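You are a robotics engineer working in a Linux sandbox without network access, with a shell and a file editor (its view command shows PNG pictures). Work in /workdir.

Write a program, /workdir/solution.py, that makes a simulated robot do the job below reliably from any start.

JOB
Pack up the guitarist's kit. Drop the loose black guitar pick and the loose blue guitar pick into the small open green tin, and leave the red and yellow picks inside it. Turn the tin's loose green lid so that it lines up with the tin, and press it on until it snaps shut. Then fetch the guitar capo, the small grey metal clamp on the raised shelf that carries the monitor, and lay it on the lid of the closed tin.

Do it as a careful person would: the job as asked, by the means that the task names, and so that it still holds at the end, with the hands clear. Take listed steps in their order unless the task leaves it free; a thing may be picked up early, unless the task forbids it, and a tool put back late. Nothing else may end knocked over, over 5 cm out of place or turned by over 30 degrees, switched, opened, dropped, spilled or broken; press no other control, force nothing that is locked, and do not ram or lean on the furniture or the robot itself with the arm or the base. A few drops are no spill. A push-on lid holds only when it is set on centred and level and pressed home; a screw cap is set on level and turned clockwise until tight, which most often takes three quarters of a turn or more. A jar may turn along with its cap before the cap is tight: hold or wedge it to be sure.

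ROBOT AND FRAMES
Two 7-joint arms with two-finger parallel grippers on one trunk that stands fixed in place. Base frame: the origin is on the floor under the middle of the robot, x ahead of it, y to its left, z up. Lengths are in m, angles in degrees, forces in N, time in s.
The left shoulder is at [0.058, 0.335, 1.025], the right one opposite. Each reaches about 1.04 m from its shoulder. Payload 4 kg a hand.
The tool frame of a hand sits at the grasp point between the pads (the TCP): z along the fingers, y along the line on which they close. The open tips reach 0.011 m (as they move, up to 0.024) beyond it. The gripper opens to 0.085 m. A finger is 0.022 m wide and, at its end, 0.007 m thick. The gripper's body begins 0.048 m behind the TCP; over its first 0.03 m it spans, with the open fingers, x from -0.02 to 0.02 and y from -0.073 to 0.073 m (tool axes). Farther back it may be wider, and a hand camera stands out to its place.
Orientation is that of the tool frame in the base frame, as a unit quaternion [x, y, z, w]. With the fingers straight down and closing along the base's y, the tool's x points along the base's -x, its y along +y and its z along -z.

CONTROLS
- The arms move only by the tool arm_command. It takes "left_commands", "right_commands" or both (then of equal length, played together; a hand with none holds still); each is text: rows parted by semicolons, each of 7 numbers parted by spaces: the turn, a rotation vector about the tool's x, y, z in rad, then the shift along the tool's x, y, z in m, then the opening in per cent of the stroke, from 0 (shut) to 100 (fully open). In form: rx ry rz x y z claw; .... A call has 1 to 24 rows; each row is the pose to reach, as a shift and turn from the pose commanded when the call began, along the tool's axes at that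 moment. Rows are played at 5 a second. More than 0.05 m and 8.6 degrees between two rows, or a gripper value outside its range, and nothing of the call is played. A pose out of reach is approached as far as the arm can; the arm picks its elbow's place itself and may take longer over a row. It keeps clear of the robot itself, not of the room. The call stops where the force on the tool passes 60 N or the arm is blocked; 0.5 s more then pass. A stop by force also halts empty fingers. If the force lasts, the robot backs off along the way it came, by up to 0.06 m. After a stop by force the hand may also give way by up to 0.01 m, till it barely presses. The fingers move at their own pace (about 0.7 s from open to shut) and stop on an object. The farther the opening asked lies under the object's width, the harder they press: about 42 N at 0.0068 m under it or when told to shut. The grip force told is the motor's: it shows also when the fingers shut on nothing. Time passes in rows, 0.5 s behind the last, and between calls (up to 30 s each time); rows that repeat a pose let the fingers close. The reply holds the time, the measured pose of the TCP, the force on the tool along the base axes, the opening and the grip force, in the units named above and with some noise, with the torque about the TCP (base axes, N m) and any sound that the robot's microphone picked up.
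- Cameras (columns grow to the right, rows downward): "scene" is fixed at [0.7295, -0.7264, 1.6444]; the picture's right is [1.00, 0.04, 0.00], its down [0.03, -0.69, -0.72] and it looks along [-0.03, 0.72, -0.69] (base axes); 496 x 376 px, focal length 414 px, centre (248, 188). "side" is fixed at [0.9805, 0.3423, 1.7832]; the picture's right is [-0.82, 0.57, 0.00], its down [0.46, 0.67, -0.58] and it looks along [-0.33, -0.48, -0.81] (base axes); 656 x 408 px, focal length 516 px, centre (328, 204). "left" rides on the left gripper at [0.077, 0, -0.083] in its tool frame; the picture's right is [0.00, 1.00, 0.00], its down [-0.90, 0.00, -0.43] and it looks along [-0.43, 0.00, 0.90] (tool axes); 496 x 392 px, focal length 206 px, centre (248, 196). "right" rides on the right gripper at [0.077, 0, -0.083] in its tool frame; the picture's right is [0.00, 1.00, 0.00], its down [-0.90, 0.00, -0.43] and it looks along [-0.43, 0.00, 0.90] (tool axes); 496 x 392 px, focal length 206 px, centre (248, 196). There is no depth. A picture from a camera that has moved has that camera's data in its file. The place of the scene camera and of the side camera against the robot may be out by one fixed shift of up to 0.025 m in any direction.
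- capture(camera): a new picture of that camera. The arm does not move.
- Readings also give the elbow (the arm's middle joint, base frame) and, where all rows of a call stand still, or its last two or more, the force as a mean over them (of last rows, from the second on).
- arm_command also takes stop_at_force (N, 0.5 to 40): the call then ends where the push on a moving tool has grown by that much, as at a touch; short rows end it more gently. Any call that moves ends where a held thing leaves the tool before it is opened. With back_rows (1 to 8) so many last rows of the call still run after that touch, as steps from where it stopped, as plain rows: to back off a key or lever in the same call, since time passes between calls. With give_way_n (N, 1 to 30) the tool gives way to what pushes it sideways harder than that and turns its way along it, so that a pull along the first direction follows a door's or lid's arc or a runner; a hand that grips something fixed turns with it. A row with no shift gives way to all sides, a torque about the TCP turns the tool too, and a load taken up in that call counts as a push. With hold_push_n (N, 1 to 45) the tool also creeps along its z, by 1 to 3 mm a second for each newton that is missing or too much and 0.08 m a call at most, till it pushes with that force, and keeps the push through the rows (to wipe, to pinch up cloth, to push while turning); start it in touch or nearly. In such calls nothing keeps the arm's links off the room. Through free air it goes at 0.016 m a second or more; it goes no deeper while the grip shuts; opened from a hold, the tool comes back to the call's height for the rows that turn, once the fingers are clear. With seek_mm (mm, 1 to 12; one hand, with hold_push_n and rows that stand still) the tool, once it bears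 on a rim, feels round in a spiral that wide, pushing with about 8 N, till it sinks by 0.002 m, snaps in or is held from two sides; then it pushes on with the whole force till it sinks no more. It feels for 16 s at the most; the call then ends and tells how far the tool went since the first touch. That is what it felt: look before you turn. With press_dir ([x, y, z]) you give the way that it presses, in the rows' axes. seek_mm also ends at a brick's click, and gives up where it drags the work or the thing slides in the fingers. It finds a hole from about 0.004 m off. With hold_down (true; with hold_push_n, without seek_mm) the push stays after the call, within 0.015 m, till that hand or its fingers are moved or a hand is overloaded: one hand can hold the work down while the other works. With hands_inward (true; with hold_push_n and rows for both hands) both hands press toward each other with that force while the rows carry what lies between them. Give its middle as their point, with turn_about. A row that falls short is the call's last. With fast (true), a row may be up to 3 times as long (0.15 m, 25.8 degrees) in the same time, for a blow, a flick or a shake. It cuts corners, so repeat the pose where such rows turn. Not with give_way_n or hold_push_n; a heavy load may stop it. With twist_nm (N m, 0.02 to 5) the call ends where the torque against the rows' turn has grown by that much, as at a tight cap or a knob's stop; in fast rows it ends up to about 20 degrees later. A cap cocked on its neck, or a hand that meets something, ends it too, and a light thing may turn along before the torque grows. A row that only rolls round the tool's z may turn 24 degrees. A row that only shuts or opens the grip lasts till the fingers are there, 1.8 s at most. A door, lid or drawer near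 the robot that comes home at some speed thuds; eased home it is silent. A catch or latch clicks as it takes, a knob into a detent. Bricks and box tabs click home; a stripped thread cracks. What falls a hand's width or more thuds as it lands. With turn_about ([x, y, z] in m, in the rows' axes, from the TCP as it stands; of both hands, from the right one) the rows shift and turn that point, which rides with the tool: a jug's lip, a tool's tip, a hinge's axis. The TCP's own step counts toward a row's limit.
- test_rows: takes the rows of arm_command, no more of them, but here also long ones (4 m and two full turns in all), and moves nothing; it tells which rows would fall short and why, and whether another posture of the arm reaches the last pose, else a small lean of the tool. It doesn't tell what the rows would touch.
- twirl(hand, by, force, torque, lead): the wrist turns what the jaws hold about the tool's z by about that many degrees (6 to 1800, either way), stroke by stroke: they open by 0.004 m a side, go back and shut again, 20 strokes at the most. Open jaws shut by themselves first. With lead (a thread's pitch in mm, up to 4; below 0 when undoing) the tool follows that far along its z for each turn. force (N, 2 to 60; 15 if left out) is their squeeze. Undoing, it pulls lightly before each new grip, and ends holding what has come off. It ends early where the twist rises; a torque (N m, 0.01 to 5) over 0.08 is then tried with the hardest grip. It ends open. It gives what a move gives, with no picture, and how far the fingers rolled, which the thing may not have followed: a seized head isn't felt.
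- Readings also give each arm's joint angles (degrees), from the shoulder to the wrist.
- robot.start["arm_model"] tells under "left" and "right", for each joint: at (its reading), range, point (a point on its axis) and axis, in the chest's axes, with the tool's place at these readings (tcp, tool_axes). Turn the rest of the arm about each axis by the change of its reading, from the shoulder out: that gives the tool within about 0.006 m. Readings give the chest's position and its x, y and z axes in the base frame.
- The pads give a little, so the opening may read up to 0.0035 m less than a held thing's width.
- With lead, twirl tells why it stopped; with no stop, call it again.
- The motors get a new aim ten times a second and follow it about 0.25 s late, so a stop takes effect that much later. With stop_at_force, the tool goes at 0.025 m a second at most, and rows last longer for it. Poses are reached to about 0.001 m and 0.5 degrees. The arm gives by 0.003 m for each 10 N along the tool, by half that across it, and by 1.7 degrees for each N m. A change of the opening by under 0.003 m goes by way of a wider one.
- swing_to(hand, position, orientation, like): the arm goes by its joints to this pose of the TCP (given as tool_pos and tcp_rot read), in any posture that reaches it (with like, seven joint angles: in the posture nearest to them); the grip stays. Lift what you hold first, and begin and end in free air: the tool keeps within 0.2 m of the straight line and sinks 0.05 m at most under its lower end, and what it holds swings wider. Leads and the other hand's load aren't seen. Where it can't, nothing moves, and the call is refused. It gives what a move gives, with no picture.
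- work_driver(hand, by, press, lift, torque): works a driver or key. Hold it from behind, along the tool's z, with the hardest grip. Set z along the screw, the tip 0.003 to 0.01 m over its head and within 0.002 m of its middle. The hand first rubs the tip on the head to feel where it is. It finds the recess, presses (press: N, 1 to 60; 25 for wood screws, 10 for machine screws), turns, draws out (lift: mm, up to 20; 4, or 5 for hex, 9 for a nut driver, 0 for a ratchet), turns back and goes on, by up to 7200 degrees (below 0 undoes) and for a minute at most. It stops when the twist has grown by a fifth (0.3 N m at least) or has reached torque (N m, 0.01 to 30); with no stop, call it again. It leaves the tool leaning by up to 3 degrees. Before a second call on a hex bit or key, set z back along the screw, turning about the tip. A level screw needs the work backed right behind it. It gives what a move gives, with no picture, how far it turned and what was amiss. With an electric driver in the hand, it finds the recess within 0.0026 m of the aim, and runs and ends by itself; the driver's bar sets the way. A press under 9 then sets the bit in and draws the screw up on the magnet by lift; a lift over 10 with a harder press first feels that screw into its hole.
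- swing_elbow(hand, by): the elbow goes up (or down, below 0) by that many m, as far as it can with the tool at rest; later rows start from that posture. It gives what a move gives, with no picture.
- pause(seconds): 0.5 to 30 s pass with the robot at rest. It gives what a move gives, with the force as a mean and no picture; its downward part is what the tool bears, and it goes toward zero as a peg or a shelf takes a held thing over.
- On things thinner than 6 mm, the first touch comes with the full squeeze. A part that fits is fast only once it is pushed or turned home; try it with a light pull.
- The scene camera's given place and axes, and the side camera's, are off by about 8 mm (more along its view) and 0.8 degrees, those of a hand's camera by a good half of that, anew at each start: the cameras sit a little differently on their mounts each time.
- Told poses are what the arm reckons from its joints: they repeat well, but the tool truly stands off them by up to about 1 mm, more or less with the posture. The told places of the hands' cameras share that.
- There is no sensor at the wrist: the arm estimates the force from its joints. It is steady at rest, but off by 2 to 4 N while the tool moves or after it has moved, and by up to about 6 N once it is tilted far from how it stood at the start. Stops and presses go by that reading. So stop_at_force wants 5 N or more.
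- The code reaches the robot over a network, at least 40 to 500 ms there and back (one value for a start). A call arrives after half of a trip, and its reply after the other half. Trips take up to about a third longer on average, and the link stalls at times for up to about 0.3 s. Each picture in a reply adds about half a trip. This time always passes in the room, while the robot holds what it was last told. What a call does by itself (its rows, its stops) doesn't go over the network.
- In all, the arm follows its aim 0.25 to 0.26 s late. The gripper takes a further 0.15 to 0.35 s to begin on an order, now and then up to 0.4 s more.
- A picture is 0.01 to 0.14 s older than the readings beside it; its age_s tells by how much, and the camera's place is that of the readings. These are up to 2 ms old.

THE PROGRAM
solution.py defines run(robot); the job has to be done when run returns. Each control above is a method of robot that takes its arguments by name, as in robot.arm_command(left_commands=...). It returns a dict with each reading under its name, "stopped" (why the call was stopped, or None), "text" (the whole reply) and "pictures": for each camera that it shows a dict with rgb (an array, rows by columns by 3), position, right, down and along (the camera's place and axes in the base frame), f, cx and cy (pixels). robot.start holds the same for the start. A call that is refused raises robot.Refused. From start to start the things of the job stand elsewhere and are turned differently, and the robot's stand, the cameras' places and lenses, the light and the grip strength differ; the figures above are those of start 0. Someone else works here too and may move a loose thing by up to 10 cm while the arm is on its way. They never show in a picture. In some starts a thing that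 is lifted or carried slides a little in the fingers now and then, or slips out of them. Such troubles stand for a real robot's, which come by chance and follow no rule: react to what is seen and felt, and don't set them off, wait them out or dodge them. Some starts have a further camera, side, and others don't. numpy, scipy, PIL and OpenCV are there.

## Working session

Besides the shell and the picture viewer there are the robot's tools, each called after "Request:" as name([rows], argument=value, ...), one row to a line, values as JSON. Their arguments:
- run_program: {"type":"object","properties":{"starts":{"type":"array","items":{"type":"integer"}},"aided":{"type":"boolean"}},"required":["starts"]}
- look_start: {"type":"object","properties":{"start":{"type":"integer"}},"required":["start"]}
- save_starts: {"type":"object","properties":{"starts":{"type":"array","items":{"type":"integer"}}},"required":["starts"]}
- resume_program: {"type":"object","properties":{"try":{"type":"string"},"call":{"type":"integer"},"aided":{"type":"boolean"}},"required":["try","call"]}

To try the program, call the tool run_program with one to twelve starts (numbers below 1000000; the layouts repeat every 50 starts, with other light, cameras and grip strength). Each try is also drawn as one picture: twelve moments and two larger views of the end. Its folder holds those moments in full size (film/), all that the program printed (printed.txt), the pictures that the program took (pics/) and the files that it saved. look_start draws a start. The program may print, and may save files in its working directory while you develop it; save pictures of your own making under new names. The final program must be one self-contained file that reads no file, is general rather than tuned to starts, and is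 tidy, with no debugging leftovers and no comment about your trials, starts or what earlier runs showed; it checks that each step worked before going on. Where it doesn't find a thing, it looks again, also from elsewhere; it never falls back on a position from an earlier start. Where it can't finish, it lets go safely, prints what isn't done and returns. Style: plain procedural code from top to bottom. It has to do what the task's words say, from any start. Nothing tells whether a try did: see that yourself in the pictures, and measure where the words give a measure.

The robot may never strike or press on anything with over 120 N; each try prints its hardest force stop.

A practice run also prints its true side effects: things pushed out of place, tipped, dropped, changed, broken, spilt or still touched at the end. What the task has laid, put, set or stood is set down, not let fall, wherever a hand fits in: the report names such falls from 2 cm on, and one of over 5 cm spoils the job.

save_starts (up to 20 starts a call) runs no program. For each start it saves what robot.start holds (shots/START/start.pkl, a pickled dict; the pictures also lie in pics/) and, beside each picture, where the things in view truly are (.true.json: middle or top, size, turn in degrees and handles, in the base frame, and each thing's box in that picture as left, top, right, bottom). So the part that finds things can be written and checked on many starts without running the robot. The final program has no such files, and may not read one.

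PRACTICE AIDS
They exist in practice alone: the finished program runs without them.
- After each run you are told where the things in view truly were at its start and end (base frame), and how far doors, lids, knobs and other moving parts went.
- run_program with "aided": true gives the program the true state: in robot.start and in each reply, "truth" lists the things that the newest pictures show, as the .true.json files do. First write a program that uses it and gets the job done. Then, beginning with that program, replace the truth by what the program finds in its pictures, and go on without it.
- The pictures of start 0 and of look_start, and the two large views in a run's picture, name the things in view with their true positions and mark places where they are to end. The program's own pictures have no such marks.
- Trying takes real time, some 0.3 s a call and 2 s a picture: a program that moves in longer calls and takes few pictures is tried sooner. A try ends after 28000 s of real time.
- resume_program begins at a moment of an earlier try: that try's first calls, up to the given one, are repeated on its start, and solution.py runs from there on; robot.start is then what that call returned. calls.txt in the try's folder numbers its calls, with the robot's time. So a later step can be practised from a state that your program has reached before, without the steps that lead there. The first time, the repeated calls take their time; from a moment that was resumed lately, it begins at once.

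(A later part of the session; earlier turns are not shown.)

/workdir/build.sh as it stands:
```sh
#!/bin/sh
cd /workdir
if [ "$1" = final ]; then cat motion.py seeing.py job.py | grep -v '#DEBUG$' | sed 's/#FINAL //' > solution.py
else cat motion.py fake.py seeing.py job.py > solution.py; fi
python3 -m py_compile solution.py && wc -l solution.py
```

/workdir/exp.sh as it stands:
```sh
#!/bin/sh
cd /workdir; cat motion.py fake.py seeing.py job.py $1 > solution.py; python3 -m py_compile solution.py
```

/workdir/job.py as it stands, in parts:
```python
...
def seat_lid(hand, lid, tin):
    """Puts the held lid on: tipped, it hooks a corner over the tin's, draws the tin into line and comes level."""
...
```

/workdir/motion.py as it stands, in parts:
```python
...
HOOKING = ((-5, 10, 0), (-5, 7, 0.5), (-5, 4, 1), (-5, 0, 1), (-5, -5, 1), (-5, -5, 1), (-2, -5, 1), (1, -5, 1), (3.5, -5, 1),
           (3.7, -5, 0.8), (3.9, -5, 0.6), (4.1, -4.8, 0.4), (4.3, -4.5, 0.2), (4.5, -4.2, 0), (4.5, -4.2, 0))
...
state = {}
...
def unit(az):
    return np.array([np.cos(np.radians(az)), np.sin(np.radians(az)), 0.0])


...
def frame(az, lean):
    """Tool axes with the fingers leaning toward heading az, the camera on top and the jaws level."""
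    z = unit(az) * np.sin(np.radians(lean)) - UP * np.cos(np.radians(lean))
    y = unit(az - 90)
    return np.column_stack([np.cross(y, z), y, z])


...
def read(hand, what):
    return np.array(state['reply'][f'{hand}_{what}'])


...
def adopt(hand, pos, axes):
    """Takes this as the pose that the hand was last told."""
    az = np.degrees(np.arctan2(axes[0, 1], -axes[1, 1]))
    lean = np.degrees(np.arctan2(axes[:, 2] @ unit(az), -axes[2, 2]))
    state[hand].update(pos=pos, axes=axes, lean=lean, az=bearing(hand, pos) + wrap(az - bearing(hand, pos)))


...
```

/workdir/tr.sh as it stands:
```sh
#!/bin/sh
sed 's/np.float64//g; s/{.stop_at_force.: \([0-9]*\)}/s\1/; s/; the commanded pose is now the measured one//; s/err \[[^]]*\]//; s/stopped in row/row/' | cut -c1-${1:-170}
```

```bash
cd /workdir; for s in 101 102 103; do echo == $s; grep -v "^  [lr] t=" runs/049_start$s/trace.txt | awk '/^LID/{f=1} f' | cut -c1-150 | head -42; done
```

```text
== 101
LID ('left', np.float64(0.3125), np.float64(243.4375), 12)
LOOK 16 left inspect
   saw tin [ 0.5604  0.0386  0.84   63.5938] off [-0.6 -3.4] z 0.0 turn -0.4 tilt 0
LOOK 17 left inspect
   saw lid [0.6305 0.1993 0.828  0.1562] off [ 0.5 -0.7] z 1.0 turn 0.2 tilt 0
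LOOK 18 left bring_lid
   saw lid [   0.6064    0.1279    0.8613 -116.1562] off [ 0.4 -2.1] z -1.7 turn -0.2 tilt 1
ASTRAY
SNAP False
SEARCH lid
LOOK 19 right lookouts
   saw lid [ 0.5596  0.0319  0.848  64.5   ] off [-2.4 -4.1] z -6.0 turn 1.5 tilt 7
LID ('right', np.float64(64.5), np.float64(63.59375), 12)
LOOK 20 right inspect
   saw lid [ 0.5601  0.0365  0.848  62.625 ] off [-1.9  0.5] z -6.0 turn -0.4 tilt 7
SEARCH lid
LOOK 21 left lookouts
   saw tin [ 0.5628  0.0277  0.84   63.2812] off [ 0.8 -2.3] z 0.0 turn -0.7 tilt 0
   saw lid [ 0.5731  0.1594  0.828  62.0312] off [ 1.1 -1.6] z 1.0 turn 0.0 tilt 0
LID ('right', np.float64(62.03125), np.float64(63.28125), 12)
LOOK 22 right inspect
   saw tin [ 0.5609  0.0294  0.84   63.9062] off [-1.1 -0.6] z 0.0 turn -0.1 tilt 0
   saw lid [ 0.5718  0.1621  0.828  61.4062] off [-0.2  1.1] z 1.0 turn -0.6 tilt 0
LOOK 23 right inspect
   saw lid [ 0.5706  0.161   0.828  61.5625] off [-1.4  0. ] z 1.0 turn -0.4 tilt 0
LOOK 24 right bring_lid
   saw lid [ 0.5238 -0.0451  0.8621 64.0312] off [-1.2 -0.1] z 0.1 turn 0.0 tilt 0
ASTRAY
SNAP True
LOOK 25 right inspect
   saw closed tin [ 0.5658  0.0297  0.842  63.2812] off [-2.2 -1.3] z 0.0 turn -0.7 tilt 0
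SEARCH capo [ 0.9   -0.3    0.991]
LOOK 26 right search_capo
CAPO [  0.9836  -0.3094   0.991  356.    ] ('right', 0, 55)
LOOK 27 right take_capo
   saw capo [  0.9866  -0.3101   0.991  355.6875] off [-1.4 -2.1] z -9.0 turn -1.3 tilt 2
LAID False
SEARCH capo [ 0.8387 -0.3079  1.0075]
LOOK 28 right search_capo
LOOK 29 right search_capo
LOOK 30 right search_capo
LOOK 31 right lookouts
== 102
LID ('right', np.float64(-0.3125), np.float64(58.125), 47)
LOOK 20 right inspect
   saw tin [ 0.8192  0.1062  0.84   57.5   ] off [-0.8 -1.8] z 0.0 turn -0.5 tilt 0
LOOK 21 right inspect
   saw tin [ 0.8178  0.1084  0.84   57.6562] off [-2.2  0.4] z 0.0 turn -0.3 tilt 0
   saw lid [ 0.6291  0.2006  0.828  -0.1562] off [-0.9  0.6] z 1.0 turn -0.2 tilt 0
LOOK 22 right bring_lid
   saw lid [ 0.7617  0.0248  0.8599 57.7188] off [-0.3 -1.2] z -0.1 turn -0.3 tilt 0
ASTRAY
SNAP True
LOOK 23 right inspect
   saw closed tin [ 0.8232  0.109   0.842  57.5   ] off [-1.8 -1. ] z 0.0 turn -0.5 tilt 0
SEARCH capo [ 0.9   -0.3    0.991]
LOOK 24 right search_capo
CAPO [  0.9837  -0.3094   0.991  354.75  ] ('right', 0, 55)
LOOK 25 right take_capo
   saw capo [  0.9857  -0.3623   0.991  354.0625] off [-1.3 -0.3] z -9.0 turn 1.1 tilt 2
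   saw capo [  0.9857  -0.3623   0.991  354.0625] off [-1.3 -0.3] z -9.0 turn 1.1 tilt 2
CAPO [  0.9857  -0.3623   0.991  354.0625] ('right', 0, 55)
LOOK 26 right take_capo
   saw capo [  0.9854  -0.3635   0.991  352.5   ] off [-1.6 -1.5] z -9.0 turn -0.5 tilt 2
LAID False
SEARCH capo [ 0.6351 -0.0707  0.8919]
LOOK 27 right lookouts
   saw capo [ 0.6146 -0.1605  0.836  12.3125] off [1.6 0.5] z -7.0 turn -0.7 tilt 2
CAPO [ 0.6146 -0.1605  0.836  12.3125] ('right', 0, 40)
LOOK 28 right take_capo
   saw capo [ 0.6143 -0.1624  0.836  12.1875] off [ 1.3 -1.4] z -7.0 turn -0.8 tilt 2
LOOK 29 right bring_capo
LOOK 30 right bring_capo
   saw closed tin [ 0.8243  0.1105  0.842  57.6562] off [-0.7  0.5] z 0.0 turn -0.3 tilt 0
LAID True
LOOK 31 right lay_capo
   saw capo [ 0.8271  0.1071  0.858  20.25  ] off [ 1.1 -1.9] z -6.0 turn -0.8 tilt 2
UNWIND right None [ -6.   -3.6  19.3 101.9  -5.4  67.9  26.9]
== 103
LID ('right', np.float64(0.15625), np.float64(40.0), 17)
LOOK 14 right inspect
   saw tin [ 0.7368 -0.0609  0.84   40.4688] off [-0.2 -0.9] z 0.0 turn 0.5 tilt 0
LOOK 15 right inspect
   saw lid [ 0.6309  0.1497  0.828  -0.1562] off [ 0.9 -0.3] z 1.0 turn -0.2 tilt 0
LOOK 16 right bring_lid
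   saw lid [ 0.6583 -0.1255  0.8581 40.5313] off [ 0.3 -0.5] z -1.9 turn 0.5 tilt 3
SEARCH lid
LOOK 17 right lookouts
   saw lid [ 0.7326 -0.0635  0.848  43.125 ] off [-1.4  1.5] z -6.0 turn 1.1 tilt 7
LID ('right', np.float64(43.125), np.float64(40.46875), 12)
LOOK 18 right inspect
   saw lid [ 0.7334 -0.0651  0.848  42.375 ] off [-0.6 -0.1] z -6.0 turn 0.4 tilt 7
SEARCH lid
LOOK 19 right lookouts
   saw tin [ 0.7378 -0.0588  0.84   39.6875] off [0.8 1.2] z 0.0 turn -0.3 tilt 0
   saw lid [ 0.6315 -0.1391  0.828  42.1875] off [ 0.5 -0.1] z 1.0 turn 0.2 tilt 0
LID ('right', np.float64(42.1875), np.float64(39.6875), 12)
LOOK 20 right inspect
   saw tin [ 0.7364 -0.0603  0.84   40.3125] off [-0.6 -0.3] z 0.0 turn 0.3 tilt 0
LOOK 21 right inspect
   saw lid [ 0.6311 -0.1399  0.828  42.1875] off [ 0.1 -0.9] z 1.0 turn 0.2 tilt 0
LOOK 22 right bring_lid
   saw lid [ 0.6598 -0.1263  0.861  40.3125] off [-0.2 -0.3] z -1.0 turn 0.3 tilt 0
ASTRAY
SNAP True
LOOK 23 right inspect
   saw closed tin [ 0.7436 -0.0596  0.842  38.2812] off [-0.4 -0.6] z 0.0 turn 0.3 tilt 0
SEARCH capo [ 0.9   -0.3    0.991]
LOOK 24 right search_capo
CAPO [ 0.9878 -0.3589  0.991  -1.8125] ('right', 0, 55)
LOOK 25 right take_capo
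   saw capo [ 0.9866 -0.3596  0.991  -3.3125] off [-1.4 -1.6] z -9.0 turn -0.3 tilt 2
LOOK 26 right bring_capo
   saw closed tin [ 0.7444 -0.0591  0.842  37.9688] off [ 0.4 -0.1] z 0.0 turn -0.0 tilt 0
LAID True
LOOK 27 right lay_capo
   saw capo [ 0.7452 -0.059   0.858  10.6875] off [-1.8 -3. ] z -6.0 turn -0.3 tilt 2
```

```bash
cd /workdir; ps aux | grep t35 | head -4; awk '/^LOOK 18/{f=1} /^LOOK 19/{f=0} f' runs/049_start101/trace.txt | ./tr.sh 190; echo; awk '/^LOOK 27/{f=1} f' runs/049_start101/trace.txt | ./tr.sh 190 | head -40; echo; awk '/^LOOK 15/{f=1} /^LOOK 17/{f=0} f' runs/049_start103/trace.txt | ./tr.sh 190
```

```text
agent    10042  0.0  0.0   4320  2696 ?        S    04:41   0:00 grep t35
LOOK 18 left bring_lid
   saw lid [   0.6064    0.1279    0.8613 -116.1562] off [ 0.4 -2.1] z -1.7 turn -0.2 tilt 1
  l t=187 [0.5569 0.0462 0.8706] -116 12  F [-0.9, 1.3, -2.0] g 0.0659 35.5    J [6, 50, -35, 73, 16, 63, 80]
  l t=190 [0.5612 0.0335 0.8564] -117 12  F [-1.1, 1.9, -0.8] g 0.0659 35.2 TOUCH  s9 J [6, 51, -35, 73, 16, 60, 80]
  l t=192 [0.5612 0.035  0.8526] -117 13  F [-1.0, 1.5, -1.6] g 0.0659 35.6 TOUCH  s5 J [7, 51, -35, 72, 16, 62, 79]
  l t=193 [0.5618 0.0345 0.8647] -117 13  F [-1.1, 1.0, -0.6] g 0.0784 0.1    J [7, 52, -35, 70, 15, 64, 80]
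  l t=194 [0.5618 0.0345 0.8947] -117 13  F [-2.2, 1.0, -2.5] g 0.0784 0.2    J [7, 50, -36, 68, 14, 68, 80]
  l t=196 [0.5618 0.0345 0.8947] -117 13  F [-1.7, 0.9, -1.8] g 0.0 30.1    J [7, 50, -36, 68, 14, 68, 80]
  l t=197 [0.5595 0.0291 0.8799] -117 13  F [-1.7, 1.2, 0.6] g 0.0 30.2   s8 J [7, 51, -35, 69, 15, 66, 79]
  l t=199 [0.5595 0.0291 0.8659] -117 13  F [-0.4, 0.9, 0.5] g 0.0 29.9 TOUCH  s5 J [8, 51, -35, 69, 15, 65, 79]
  l t=202 [0.5596 0.0288 0.8725] -117 13  F [-5.0, 4.3, 25.0] g 0.0 28.2   {'hold_push_n': 25} J [7, 51, -35, 71, 15, 63, 79]
  l t=204 [0.5614 0.0281 0.871 ] -117 13  F [-4.9, 4.6, 38.1] g 0.0 29.2   {'hold_push_n': 38} J [8, 51, -35, 70, 15, 64, 79]
  l t=205 [0.5637 0.0272 0.9208] -117 13  F [-0.3, 1.0, -3.8] g 0.0 30.2    J [8, 51, -35, 66, 14, 70, 79]
ASTRAY
SNAP False
SEARCH lid
  l t=206 [0.5607 0.0291 0.9   ] -117 13  F [-0.8, 1.2, -1.7] g 0.0 30.0    J [8, 50, -36, 68, 14, 68, 79]
  l t=210 [0.4  0.46 1.1 ] 0 15  F [-0.8, 1.4, 0.5] g 0.0 30.0    J [-37, -3, -9, 100, -8, 69, 30]
  r t=214 [ 0.47  -0.03   0.955] 0 25  F [0.1, 1.1, 0.0] g 0.0853 0.0    J [44, 21, -3, 104, 30, 42, -68]

LOOK 27 right take_capo
   saw capo [  0.9866  -0.3101   0.991  355.6875] off [-1.4 -2.1] z -9.0 turn -1.3 tilt 2
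  r t=305 [ 0.9621 -0.3068  1.0171] -4 55  F [-0.5, -0.1, -2.0] g 0.0848 0.0   s8 J [6, 55, 8, 48, 4, 23, -12]
  r t=307 [ 0.9621 -0.3068  0.9951] -4 55  F [0.1, -0.3, -1.0] g 0.0848 0.0   s5 J [7, 56, 9, 50, 4, 20, -13]
  r t=309 [ 0.9621 -0.3068  0.9951] -4 55  F [0.1, -0.6, -0.9] g 0.0741 39.0    J [7, 56, 9, 50, 4, 20, -13]
  r t=311 [ 0.9621 -0.3068  1.0071] -4 55  F [0.9, 1.1, -2.9] g 0.0741 38.7    J [7, 55, 8, 50, 4, 21, -13]
  r t=313 [ 0.84   -0.3068  1.0071] -0 55  F [0.7, -0.2, -2.0] g 0.0547 0.0  ['heard: thud']  J [5, 38, 4, 84, 6, 2, -8]
LAID False
  r t=314 [ 0.84   -0.3068  1.0071] -0 55  F [0.2, -0.3, -2.2] g 0.0708 0.0    J [5, 38, 4, 84, 6, 2, -8]
SEARCH capo [ 0.8387 -0.3079  1.0075]
  r t=316 [ 0.84 -0.3   1.06] 0 55  F [0.4, 0.8, -2.5] g 0.0848 0.1    J [5, 35, 3, 80, 5, 10, -8]
LOOK 28 right search_capo
  r t=318 [ 0.87 -0.16  1.06] 0 55  F [-1.2, 0.2, -2.6] g 0.0848 0.0    J [27, 43, 20, 67, 5, 19, -23]
LOOK 29 right search_capo
  r t=320 [ 0.88 -0.38  1.06] -0 55  F [0.0, -0.3, -1.8] g 0.0848 0.0    J [-10, 41, -9, 70, 3, 15, 4]
LOOK 30 right search_capo
  r t=323 [ 0.72  -0.34   0.955] -10 35  F [0.0, -0.7, -2.0] g 0.0848 0.0    J [9, 32, 10, 92, 4, 23, -15]
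LOOK 31 right lookouts
   saw capo [ 0.8517 -0.2883  0.836  11.8125] off [-1.3 -2.3] z -11.0 turn 0.8 tilt 6
CAPO [ 0.8517 -0.2883  0.836  11.8125] ('right', 0, 20)
  r t=329 [ 0.8227 -0.2943  0.89  ] 12 20  F [0.5, 2.1, -0.2] g 0.0848 0.0    J [-1, 57, -6, 46, 2, 57, 10]
  r t=330 [ 0.8227 -0.2943  0.8706] 12 20  F [0.4, -1.5, -1.9] g 0.0848 0.0    J [-1, 58, -6, 48, 2, 54, 10]
LOOK 32 right take_capo
   saw capo [ 0.855  -0.2884  0.836  10.375 ] off [ 2.  -2.4] z -11.0 turn -0.6 tilt 6
  r t=333 [ 0.8422 -0.2896  0.8626] 10 20  F [0.0, 0.5, -0.5] g 0.0848 0.0   s8 J [0, 62, -5, 41, 2, 57, 8]
  r t=336 [ 0.8422 -0.2896  0.8406] 10 20  F [-0.1, 1.0, 0.3] g 0.0848 0.0   s5 J [0, 63, -5, 42, 2, 55, 8]
  r t=337 [ 0.8422 -0.2896  0.8406] 10 20  F [-0.5, 1.3, 0.2] g 0.0743 39.2    J [0, 63, -5, 42, 2, 55, 8]
  r t=339 [ 0.8422 -0.2896  0.8526] 10 20  F [1.1, 0.3, -1.0] g 0.0743 39.0    J [0, 63, -5, 42, 2, 56, 8]
  r t=340 [ 0.8422 -0.2896  0.8906] 10 20  F [-0.1, 0.7, -1.9] g 0.0743 39.3    J [0, 61, -5, 38, 2, 62, 8]
  r t=344 [ 0.57   -0.2     0.8906] 7 20  F [1.1, -0.6, -1.6] g 0.0743 38.2    J [16, 27, 0, 106, 6, 27, -14]
  r t=346 [ 0.4581 -0.0095  0.8906] 20 20  F [0.6, 0.2, -0.4] g 0.0743 38.3    J [46, 26, 4, 108, 13, 28, -34]
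LOOK 33 right bring_capo
   saw closed tin [ 0.5676  0.0301  0.842  63.9062] off [-0.4 -0.9] z 0.0 turn -0.1 tilt 0
  r t=349 [0.5539 0.0251 0.8906] 20 20  F [0.3, -0.1, -0.9] g 0.0743 39.0    J [39, 36, 1, 89, 10, 36, -26]
  r t=352 [0.5539 0.0251 0.8566] 20 20  F [0.9, 0.0, 0.7] g 0.0743 38.9 TOUCH  s5 J [40, 39, 1, 91, 11, 32, -27]
LAID True
  r t=353 [0.5542 0.0246 0.8626] 20 20  F [-0.1, 0.3, 0.2] g 0.0853 0.1    J [40, 39, 1, 91, 11, 32, -27]
  r t=354 [0.5542 0.0246 0.89  ] 20 20  F [0.6, 0.4, -0.4] g 0.0853 0.2    J [39, 36, 1, 89, 10, 36, -26]
LOOK 34 right lay_capo
   saw capo [ 0.5681  0.0296  0.858  20.5   ] off [ 3.1 -1.4] z -6.0 turn -0.5 tilt 2

LOOK 15 right inspect
   saw lid [ 0.6309  0.1497  0.828  -0.1562] off [ 0.9 -0.3] z 1.0 turn -0.2 tilt 0
  r t=142 [0.6305 0.1483 0.8555] -0 17  F [0.7, 0.1, 0.2] g 0.0784 0.1   s8 J [44, 62, -4, 41, 18, 66, -51]
  r t=144 [0.6305 0.1483 0.8405] -0 17  F [-0.2, -0.7, 0.9] g 0.0784 0.1   s5 J [44, 63, -4, 42, 18, 64, -52]
  r t=145 [0.6305 0.1483 0.8405] -0 17  F [-0.4, -1.0, 0.8] g 0.066 21.8    J [44, 63, -4, 42, 18, 64, -52]
  r t=147 [0.6305 0.1483 0.8745] -0 17  F [-0.2, -0.3, 0.1] g 0.066 21.5    J [44, 61, -4, 39, 17, 68, -51]
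  r t=150 [ 0.6589 -0.1274  0.8745] 40 17  F [1.2, 0.4, -0.5] g 0.066 21.3    J [0, 46, -28, 79, 19, 44, 11]
LOOK 16 right bring_lid
   saw lid [ 0.6583 -0.1255  0.8581 40.5313] off [ 0.3 -0.5] z -1.9 turn 0.5 tilt 3
  r t=153 [ 0.7304 -0.0622  0.8743] 40 17  F [0.5, -1.4, 0.4] g 0.0524 0.1 row 6 (right hand): the held thing left the tool   J [9, 56, -26, 55, 19, 56, 11]
  r t=154 [ 0.7281 -0.0604  0.8742] 40 17  F [0.5, -1.3, 0.4] g 0.0684 0.0    J [9, 56, -26, 55, 19, 56, 11]
  r t=155 [ 0.7281 -0.0604  0.89  ] 40 17  F [1.2, -0.9, -0.7] g 0.0684 0.1    J [9, 55, -26, 54, 18, 58, 11]
SEARCH lid
  r t=157 [ 0.58  -0.03   0.955] 0 25  F [0.5, -1.8, -1.5] g 0.0852 0.1    J [36, 31, -2, 88, 23, 44, -52]
```

```bash
cd /workdir; cat e15.py; grep -n "" runs/049_start101/calls.txt | awk '$2>178 && $2<194' | cut -d: -f2; cat /tmp/bash_jobs.1000/9675f4744c87/stdout
```

```text
def truth(hand):
    t=state['robot'].capture(camera=hand)['truth']
    out={}
    for x in t:
        if x['name'] in('pick tin','tin lid'): out[x['name']]=(np.array([*x['centre'][:2],x['centre'][2]+(0.004 if 'lid' in x['name'] else 0.010),x['yaw']-90]),x['tilt'])
    return out
def run(robot):
    state.update(robot=robot,reply=robot.start,snapped=False,places={})
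    hand='left' if read('left','finger_force')>5 else 'right'
    state[hand]={'gap':0.055}; adopt(hand,*tool_pose(hand)); lean=round(state[hand]['lean']/5-0.4)*5+2
    move(hand,lean=lean,hold=1)
    top=state[hand]['pos'][2]
    for dz,du,dv,dt in ((0,0,0,0),(-2.5,0,0,0),(-3.5,0,0,0),(1.5,0,0,0),(2.5,0,0,0),(-2.5,1.5,1.5,0),(-2.5,-1.5,-1.5,0),(-2.5,1.5,-1.5,1.5),(-2.5,-1.5,1.5,-1.5),(1.5,1.5,1.5,0),(1.5,-1.5,-1.5,0),(1.5,1.5,-1.5,1.5),(1.5,-1.5,1.5,-1.5)):
        az=state[hand]['az']
        tr=truth(hand)
        if 'pick tin' not in tr:
            move(hand,state[hand]['pos']-0.06*unit(az),hold=1); tr=truth(hand)
        tin=tr['pick tin'][0]; lid=tr['tin lid'][0]; z0=read(hand,'tool_pos')[2]-lid[2]
        guess=lid+[*((du*unit(az)+dv*unit(az+90)+dz*UP)/1000),dt]
        ok=seat_lid(hand,guess,tin)
        t2=truth(hand)
        print((dz,du,dv,dt),'tilt0',tr['tin lid'][1],'grip z %.4f'%z0,'-> lid z %.4f'%t2['tin lid'][0][2],'tilt',t2['tin lid'][1],'F',read(hand,'force')[2],'lid-tin',((t2['tin lid'][0]-t2['pick tin'][0])[:2]*1000).round() if 'pick tin' in t2 else None,state['snapped'])
        if state['snapped'] or not ok: return
        move(hand,at_height(state[hand]['pos'],top),lean=lean,step=0.004,hold=1)
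90 178.2 s arm_command
91 179.9 s arm_command
92 184.0 s arm_command
93 184.2 s capture
94 186.6 s arm_command
95 190.3 s arm_command
96 191.7 s arm_command
97 192.9 s arm_command
98 193.8 s arm_command
```

```bash
cd /workdir; awk '/^LOOK 17/{f=1} /^LOOK 18/{f=0} f' runs/049_start101/trace.txt | cut -c1-130; cat > e18.py <<'E'

def truth(hand):
    t=state['robot'].capture(camera=hand)['truth']
    return {x['name']:(np.array(x['centre']),x['yaw'],x['tilt'],x['foot_top_z']) for x in t if x['name'] in('pick tin','tin lid')}
def run(robot):
    state.update(robot=robot,reply=robot.start,snapped=False,places={})
    hand='left'
    state[hand]={'gap':0.055}; adopt(hand,np.array(POS),frame(-116.4,12))
    real=globals()['play']
    def rowwise(hand,poses,**o):
        if o.get('stop_at_force')!=9: return real(hand,poses,**o)
        for h,p in zip(HOOKING,poses):
            real(hand,[p],**o); t=truth(hand); a,b=t['tin lid'],t.get('pick tin',(np.zeros(3),0,0,0))
            d=a[0]-b[0]
            print(h,'lid-tin ahead %.1f left %.1f'%(d@unit(-116.4)*1000,d@unit(-26.4)*1000),'lid',a[1:],'tin',b[:3],read(hand,'force'),bool(state['reply']['stopped']))
    globals()['play']=rowwise
    print(truth(hand))
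    seat_lid(hand,np.array([0.6064,0.1279,0.8613,-116.1562]),np.array([0.5604,0.0386,0.84,63.5938]))
    print(truth(hand))
E
```

```text
LOOK 17 left inspect
   saw lid [0.6305 0.1993 0.828  0.1562] off [ 0.5 -0.7] z 1.0 turn 0.2 tilt 0
  l t=174 [0.6299 0.199  0.8549] 0 12 err [ 0.3  0.3 -0.5] F [-2.2, 2.2, 1.0] g 0.0784 0.0   {'stop_at_force': 8} J [16, 40, 4, 87
  l t=176 [0.6299 0.199  0.8399] 0 12 err [ 0.3  0.9 -0.7] F [-1.6, 2.5, 1.8] g 0.0784 0.1   {'stop_at_force': 5} J [16, 41, 4, 88
  l t=178 [0.6299 0.199  0.8399] 0 12 err [ 0.3  1.  -0.5] F [-1.4, 1.8, 1.7] g 0.0659 38.5    J [16, 41, 4, 88, 0, 39, -14]
  l t=180 [0.6299 0.199  0.8739] 0 12 err [ 0.7  1.  -0.3] F [-2.2, 2.5, -0.9] g 0.0659 37.9    J [16, 39, 4, 86, 0, 44, -14]
  l t=184 [0.6052 0.1289 0.8739] -116 12 err [0.4 0.6 0. ] F [-1.7, 0.7, -1.7] g 0.0659 38.2    J [-3, 52, -36, 68, 16, 68, 89]
```

```bash
cd /workdir; sed -i 's/np.array(POS)/np.array([0.6052,0.1289,0.8739])/' e18.py; cp solution.py /tmp/sol_keep.py; cat /tmp/bash_jobs.1000/9675f4744c87/stdout; ls /tmp/bash_jobs.1000/9675f4744c87/; ./exp.sh e18.py
```

```text
pid
stderr
stdout
waiter
```

Request:
resume_program(try="049_start101", call=93, aided=true)

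```text
start 101: the program ran to its end; ended at 206 s after 34 calls; force stops 0; side effects: pick tin/cap is still touched; picture: runs/055_start101/film.png
truly, at the start (base frame, m): guitar pick middle [0.621, -0.009, 0.821], turned -82.0 degrees; pick tin middle [0.559, 0.043, 0.83], turned 155.0 degrees; guitar pick middle [0.757, 0.148, 0.821], turned 14.0 degrees; guitar capo middle [0.988, -0.308, 0.987], turned -93.0 degrees; tin lid middle [0.63, 0.2, 0.824], turned -90.0 degrees; guitar pick middle [0.549, 0.026, 0.825], turned -115.0 degrees; guitar pick middle [0.565, 0.059, 0.825], turned -115.0 degrees
truly, at the end (base frame, m): guitar pick middle [0.565, 0.029, 0.825], turned -144.0 degrees; pick tin middle [0.565, 0.029, 0.83], turned 154.0 degrees; guitar pick middle [0.564, 0.03, 0.827], turned -30.0 degrees; guitar capo middle [0.988, -0.308, 0.987], turned -93.0 degrees; tin lid middle [0.563, 0.033, 0.844], turned 154.0 degrees; guitar pick middle [0.571, 0.045, 0.825], turned -116.0 degrees; guitar pick middle [0.555, 0.013, 0.825], turned -116.0 degrees; ctrl key middle [0.71, -0.128, 0.827], slid to -0.0 (shut 0.0, open 0.002); shift key middle [0.728, -0.135, 0.827], slid to -0.0 (shut 0.0, open 0.002); fn key middle [0.71, -0.154, 0.827], slid to -0.0 (shut 0.0, open 0.002); caps key middle [0.747, -0.131, 0.827], slid to -0.0 (shut 0.0, open 0.002); alt key middle [0.71, -0.177, 0.827], slid to -0.0 (shut 0.0, open 0.002); letter z key middle [0.728, -0.165, 0.827], slid to -0.0 (shut 0.0, open 0.002); tab key middle [0.765, -0.128, 0.827], slid to -0.0 (shut 0.0, open 0.002); letter a key middle [0.747, -0.156, 0.827], slid to -0.0 (shut 0.0, open 0.002); grave key middle [0.783, -0.124, 0.827], slid to -0.0 (shut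 0.0, open 0.002)
truly, parts that move: keypad zero key slides from 0 (shut) to 2 (open) mm: -0 at the start, -0 to -0 on the way, -0 at the end; second ctrl key slides from 0 (shut) to 2 (open) mm: -0 at the start, -0 to -0 on the way, -0 at the end; pop filter turns from 0 (shut) to -60 (open) degrees: -0 at the start, -0 to -0 on the way, -0 at the end; second fn key slides from 0 (shut) to 2 (open) mm: -0 at the start, -0 to -0 on the way, -0 at the end; keypad enter key slides from 0 (shut) to 2 (open) mm: -0 at the start, -0 to -0 on the way, -0 at the end; menu key slides from 0 (shut) to 2 (open) mm: -0 at the start, -0 to -0 on the way, -0 at the end; second shift key slides from 0 (shut) to 2 (open) mm: -0 at the start, -0 to -0 on the way, -0 at the end; second alt key slides from 0 (shut) to 2 (open) mm: -0 at the start, -0 to -0 on the way, -0 at the end
{'pick tin': (array([0.561, 0.042, 0.83 ]), 154.0, 0, [0.82, 0.84]), 'tin lid': (array([0.606, 0.13 , 0.859]), 154.0, 1, [0.854, 0.863])}
(-5, 10, 0) lid-tin ahead -4.0 left -5.4 lid (153.0, 2, [0.844, 0.855]) tin (array([0.561, 0.042, 0.83 ]), 154.0, 0) [-0.9  0.  -1.9] False
(-5, 7, 0.5) lid-tin ahead -4.0 left -5.4 lid (154.0, 4, [0.845, 0.857]) tin (array([0.561, 0.042, 0.83 ]), 154.0, 0) [-1.9  1.2 -1.6] False
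(-5, 4, 1) lid-tin ahead -2.7 left -5.8 lid (154.0, 8, [0.841, 0.861]) tin (array([0.561, 0.042, 0.83 ]), 154.0, 0) [-1.9  1.4 -2.3] False
(-5, 0, 1) lid-tin ahead -3.6 left -6.3 lid (154.0, 8, [0.837, 0.857]) tin (array([0.561, 0.042, 0.83 ]), 154.0, 0) [-0.9  0.8 -1.6] False
(-5, -5, 1) lid-tin ahead -3.1 left -4.9 lid (154.0, 8, [0.832, 0.854]) tin (array([0.561, 0.042, 0.83 ]), 154.0, 0) [-1.5  1.1  3.6] False
(-5, -5, 1) lid-tin ahead -3.1 left -4.9 lid (154.0, 8, [0.832, 0.854]) tin (array([0.561, 0.042, 0.83 ]), 154.0, 0) [-1.6  1.1  3.7] False
(-2, -5, 1) lid-tin ahead -4.0 left -5.4 lid (154.0, 8, [0.832, 0.854]) tin (array([0.562, 0.038, 0.83 ]), 154.0, 0) [-1.9  2.6  3.6] False
(1, -5, 1) lid-tin ahead -4.0 left -5.4 lid (154.0, 8, [0.832, 0.854]) tin (array([0.563, 0.034, 0.83 ]), 154.0, 0) [-2.5  2.3  3.4] False
(3.5, -5, 1) lid-tin ahead -4.0 left -5.4 lid (154.0, 8, [0.832, 0.854]) tin (array([0.564, 0.031, 0.83 ]), 154.0, 0) [-1.8  3.4  3.8] False
(3.7, -5, 0.8) lid-tin ahead -3.1 left -4.9 lid (154.0, 7, [0.833, 0.853]) tin (array([0.564, 0.03 , 0.83 ]), 154.0, 0) [-2.4  2.7  4.4] False
(3.9, -5, 0.6) lid-tin ahead -3.1 left -4.9 lid (154.0, 6, [0.834, 0.852]) tin (array([0.565, 0.03 , 0.83 ]), 154.0, 0) [-2.5  4.1  5.9] False
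(4.1, -4.8, 0.4) lid-tin ahead -2.7 left -3.6 lid (154.0, 4, [0.836, 0.85]) tin (array([0.565, 0.03 , 0.83 ]), 154.0, 0) [-3.9  4.6  9. ] False
(4.3, -4.5, 0.2) lid-tin ahead -2.7 left -3.6 lid (154.0, 2, [0.837, 0.849]) tin (array([0.565, 0.03 , 0.83 ]), 154.0, 0) [-3.3  3.6 10.9] False
(4.5, -4.2, 0) lid-tin ahead -2.7 left -3.6 lid (154.0, 1, [0.839, 0.848]) tin (array([0.565, 0.029, 0.83 ]), 154.0, 0) [-2.3  3.1 11. ] False
(4.5, -4.2, 0) lid-tin ahead -2.7 left -3.6 lid (154.0, 1, [0.839, 0.848]) tin (array([0.565, 0.029, 0.83 ]), 154.0, 0) [-1.6  2.5 10.8] False
{'pick tin': (array([0.565, 0.029, 0.83 ]), 154.0, 0, [0.82, 0.84]), 'tin lid': (array([0.563, 0.033, 0.844]), 154.0, 1, [0.839, 0.848])}
```

```bash
cd /workdir; cat /tmp/bash_jobs.1000/9675f4744c87/stdout /tmp/bash_jobs.1000/9675f4744c87/stderr; ./build.sh
```

```text
('023_start60', [['no black'], ['no black']], [0.758, -0.325, 0.115])
('049_start110', [['nokb'], []], [0.755, -0.328, 0.117])
58 57
[[0.753  0.114 ]
 [0.7548 0.115 ]
 [0.756  0.117 ]
 [0.758  0.1214]
 [0.764  0.13  ]]

real	14m20.660s
user	25m11.532s
sys	0m19.465s
1289 solution.py
```

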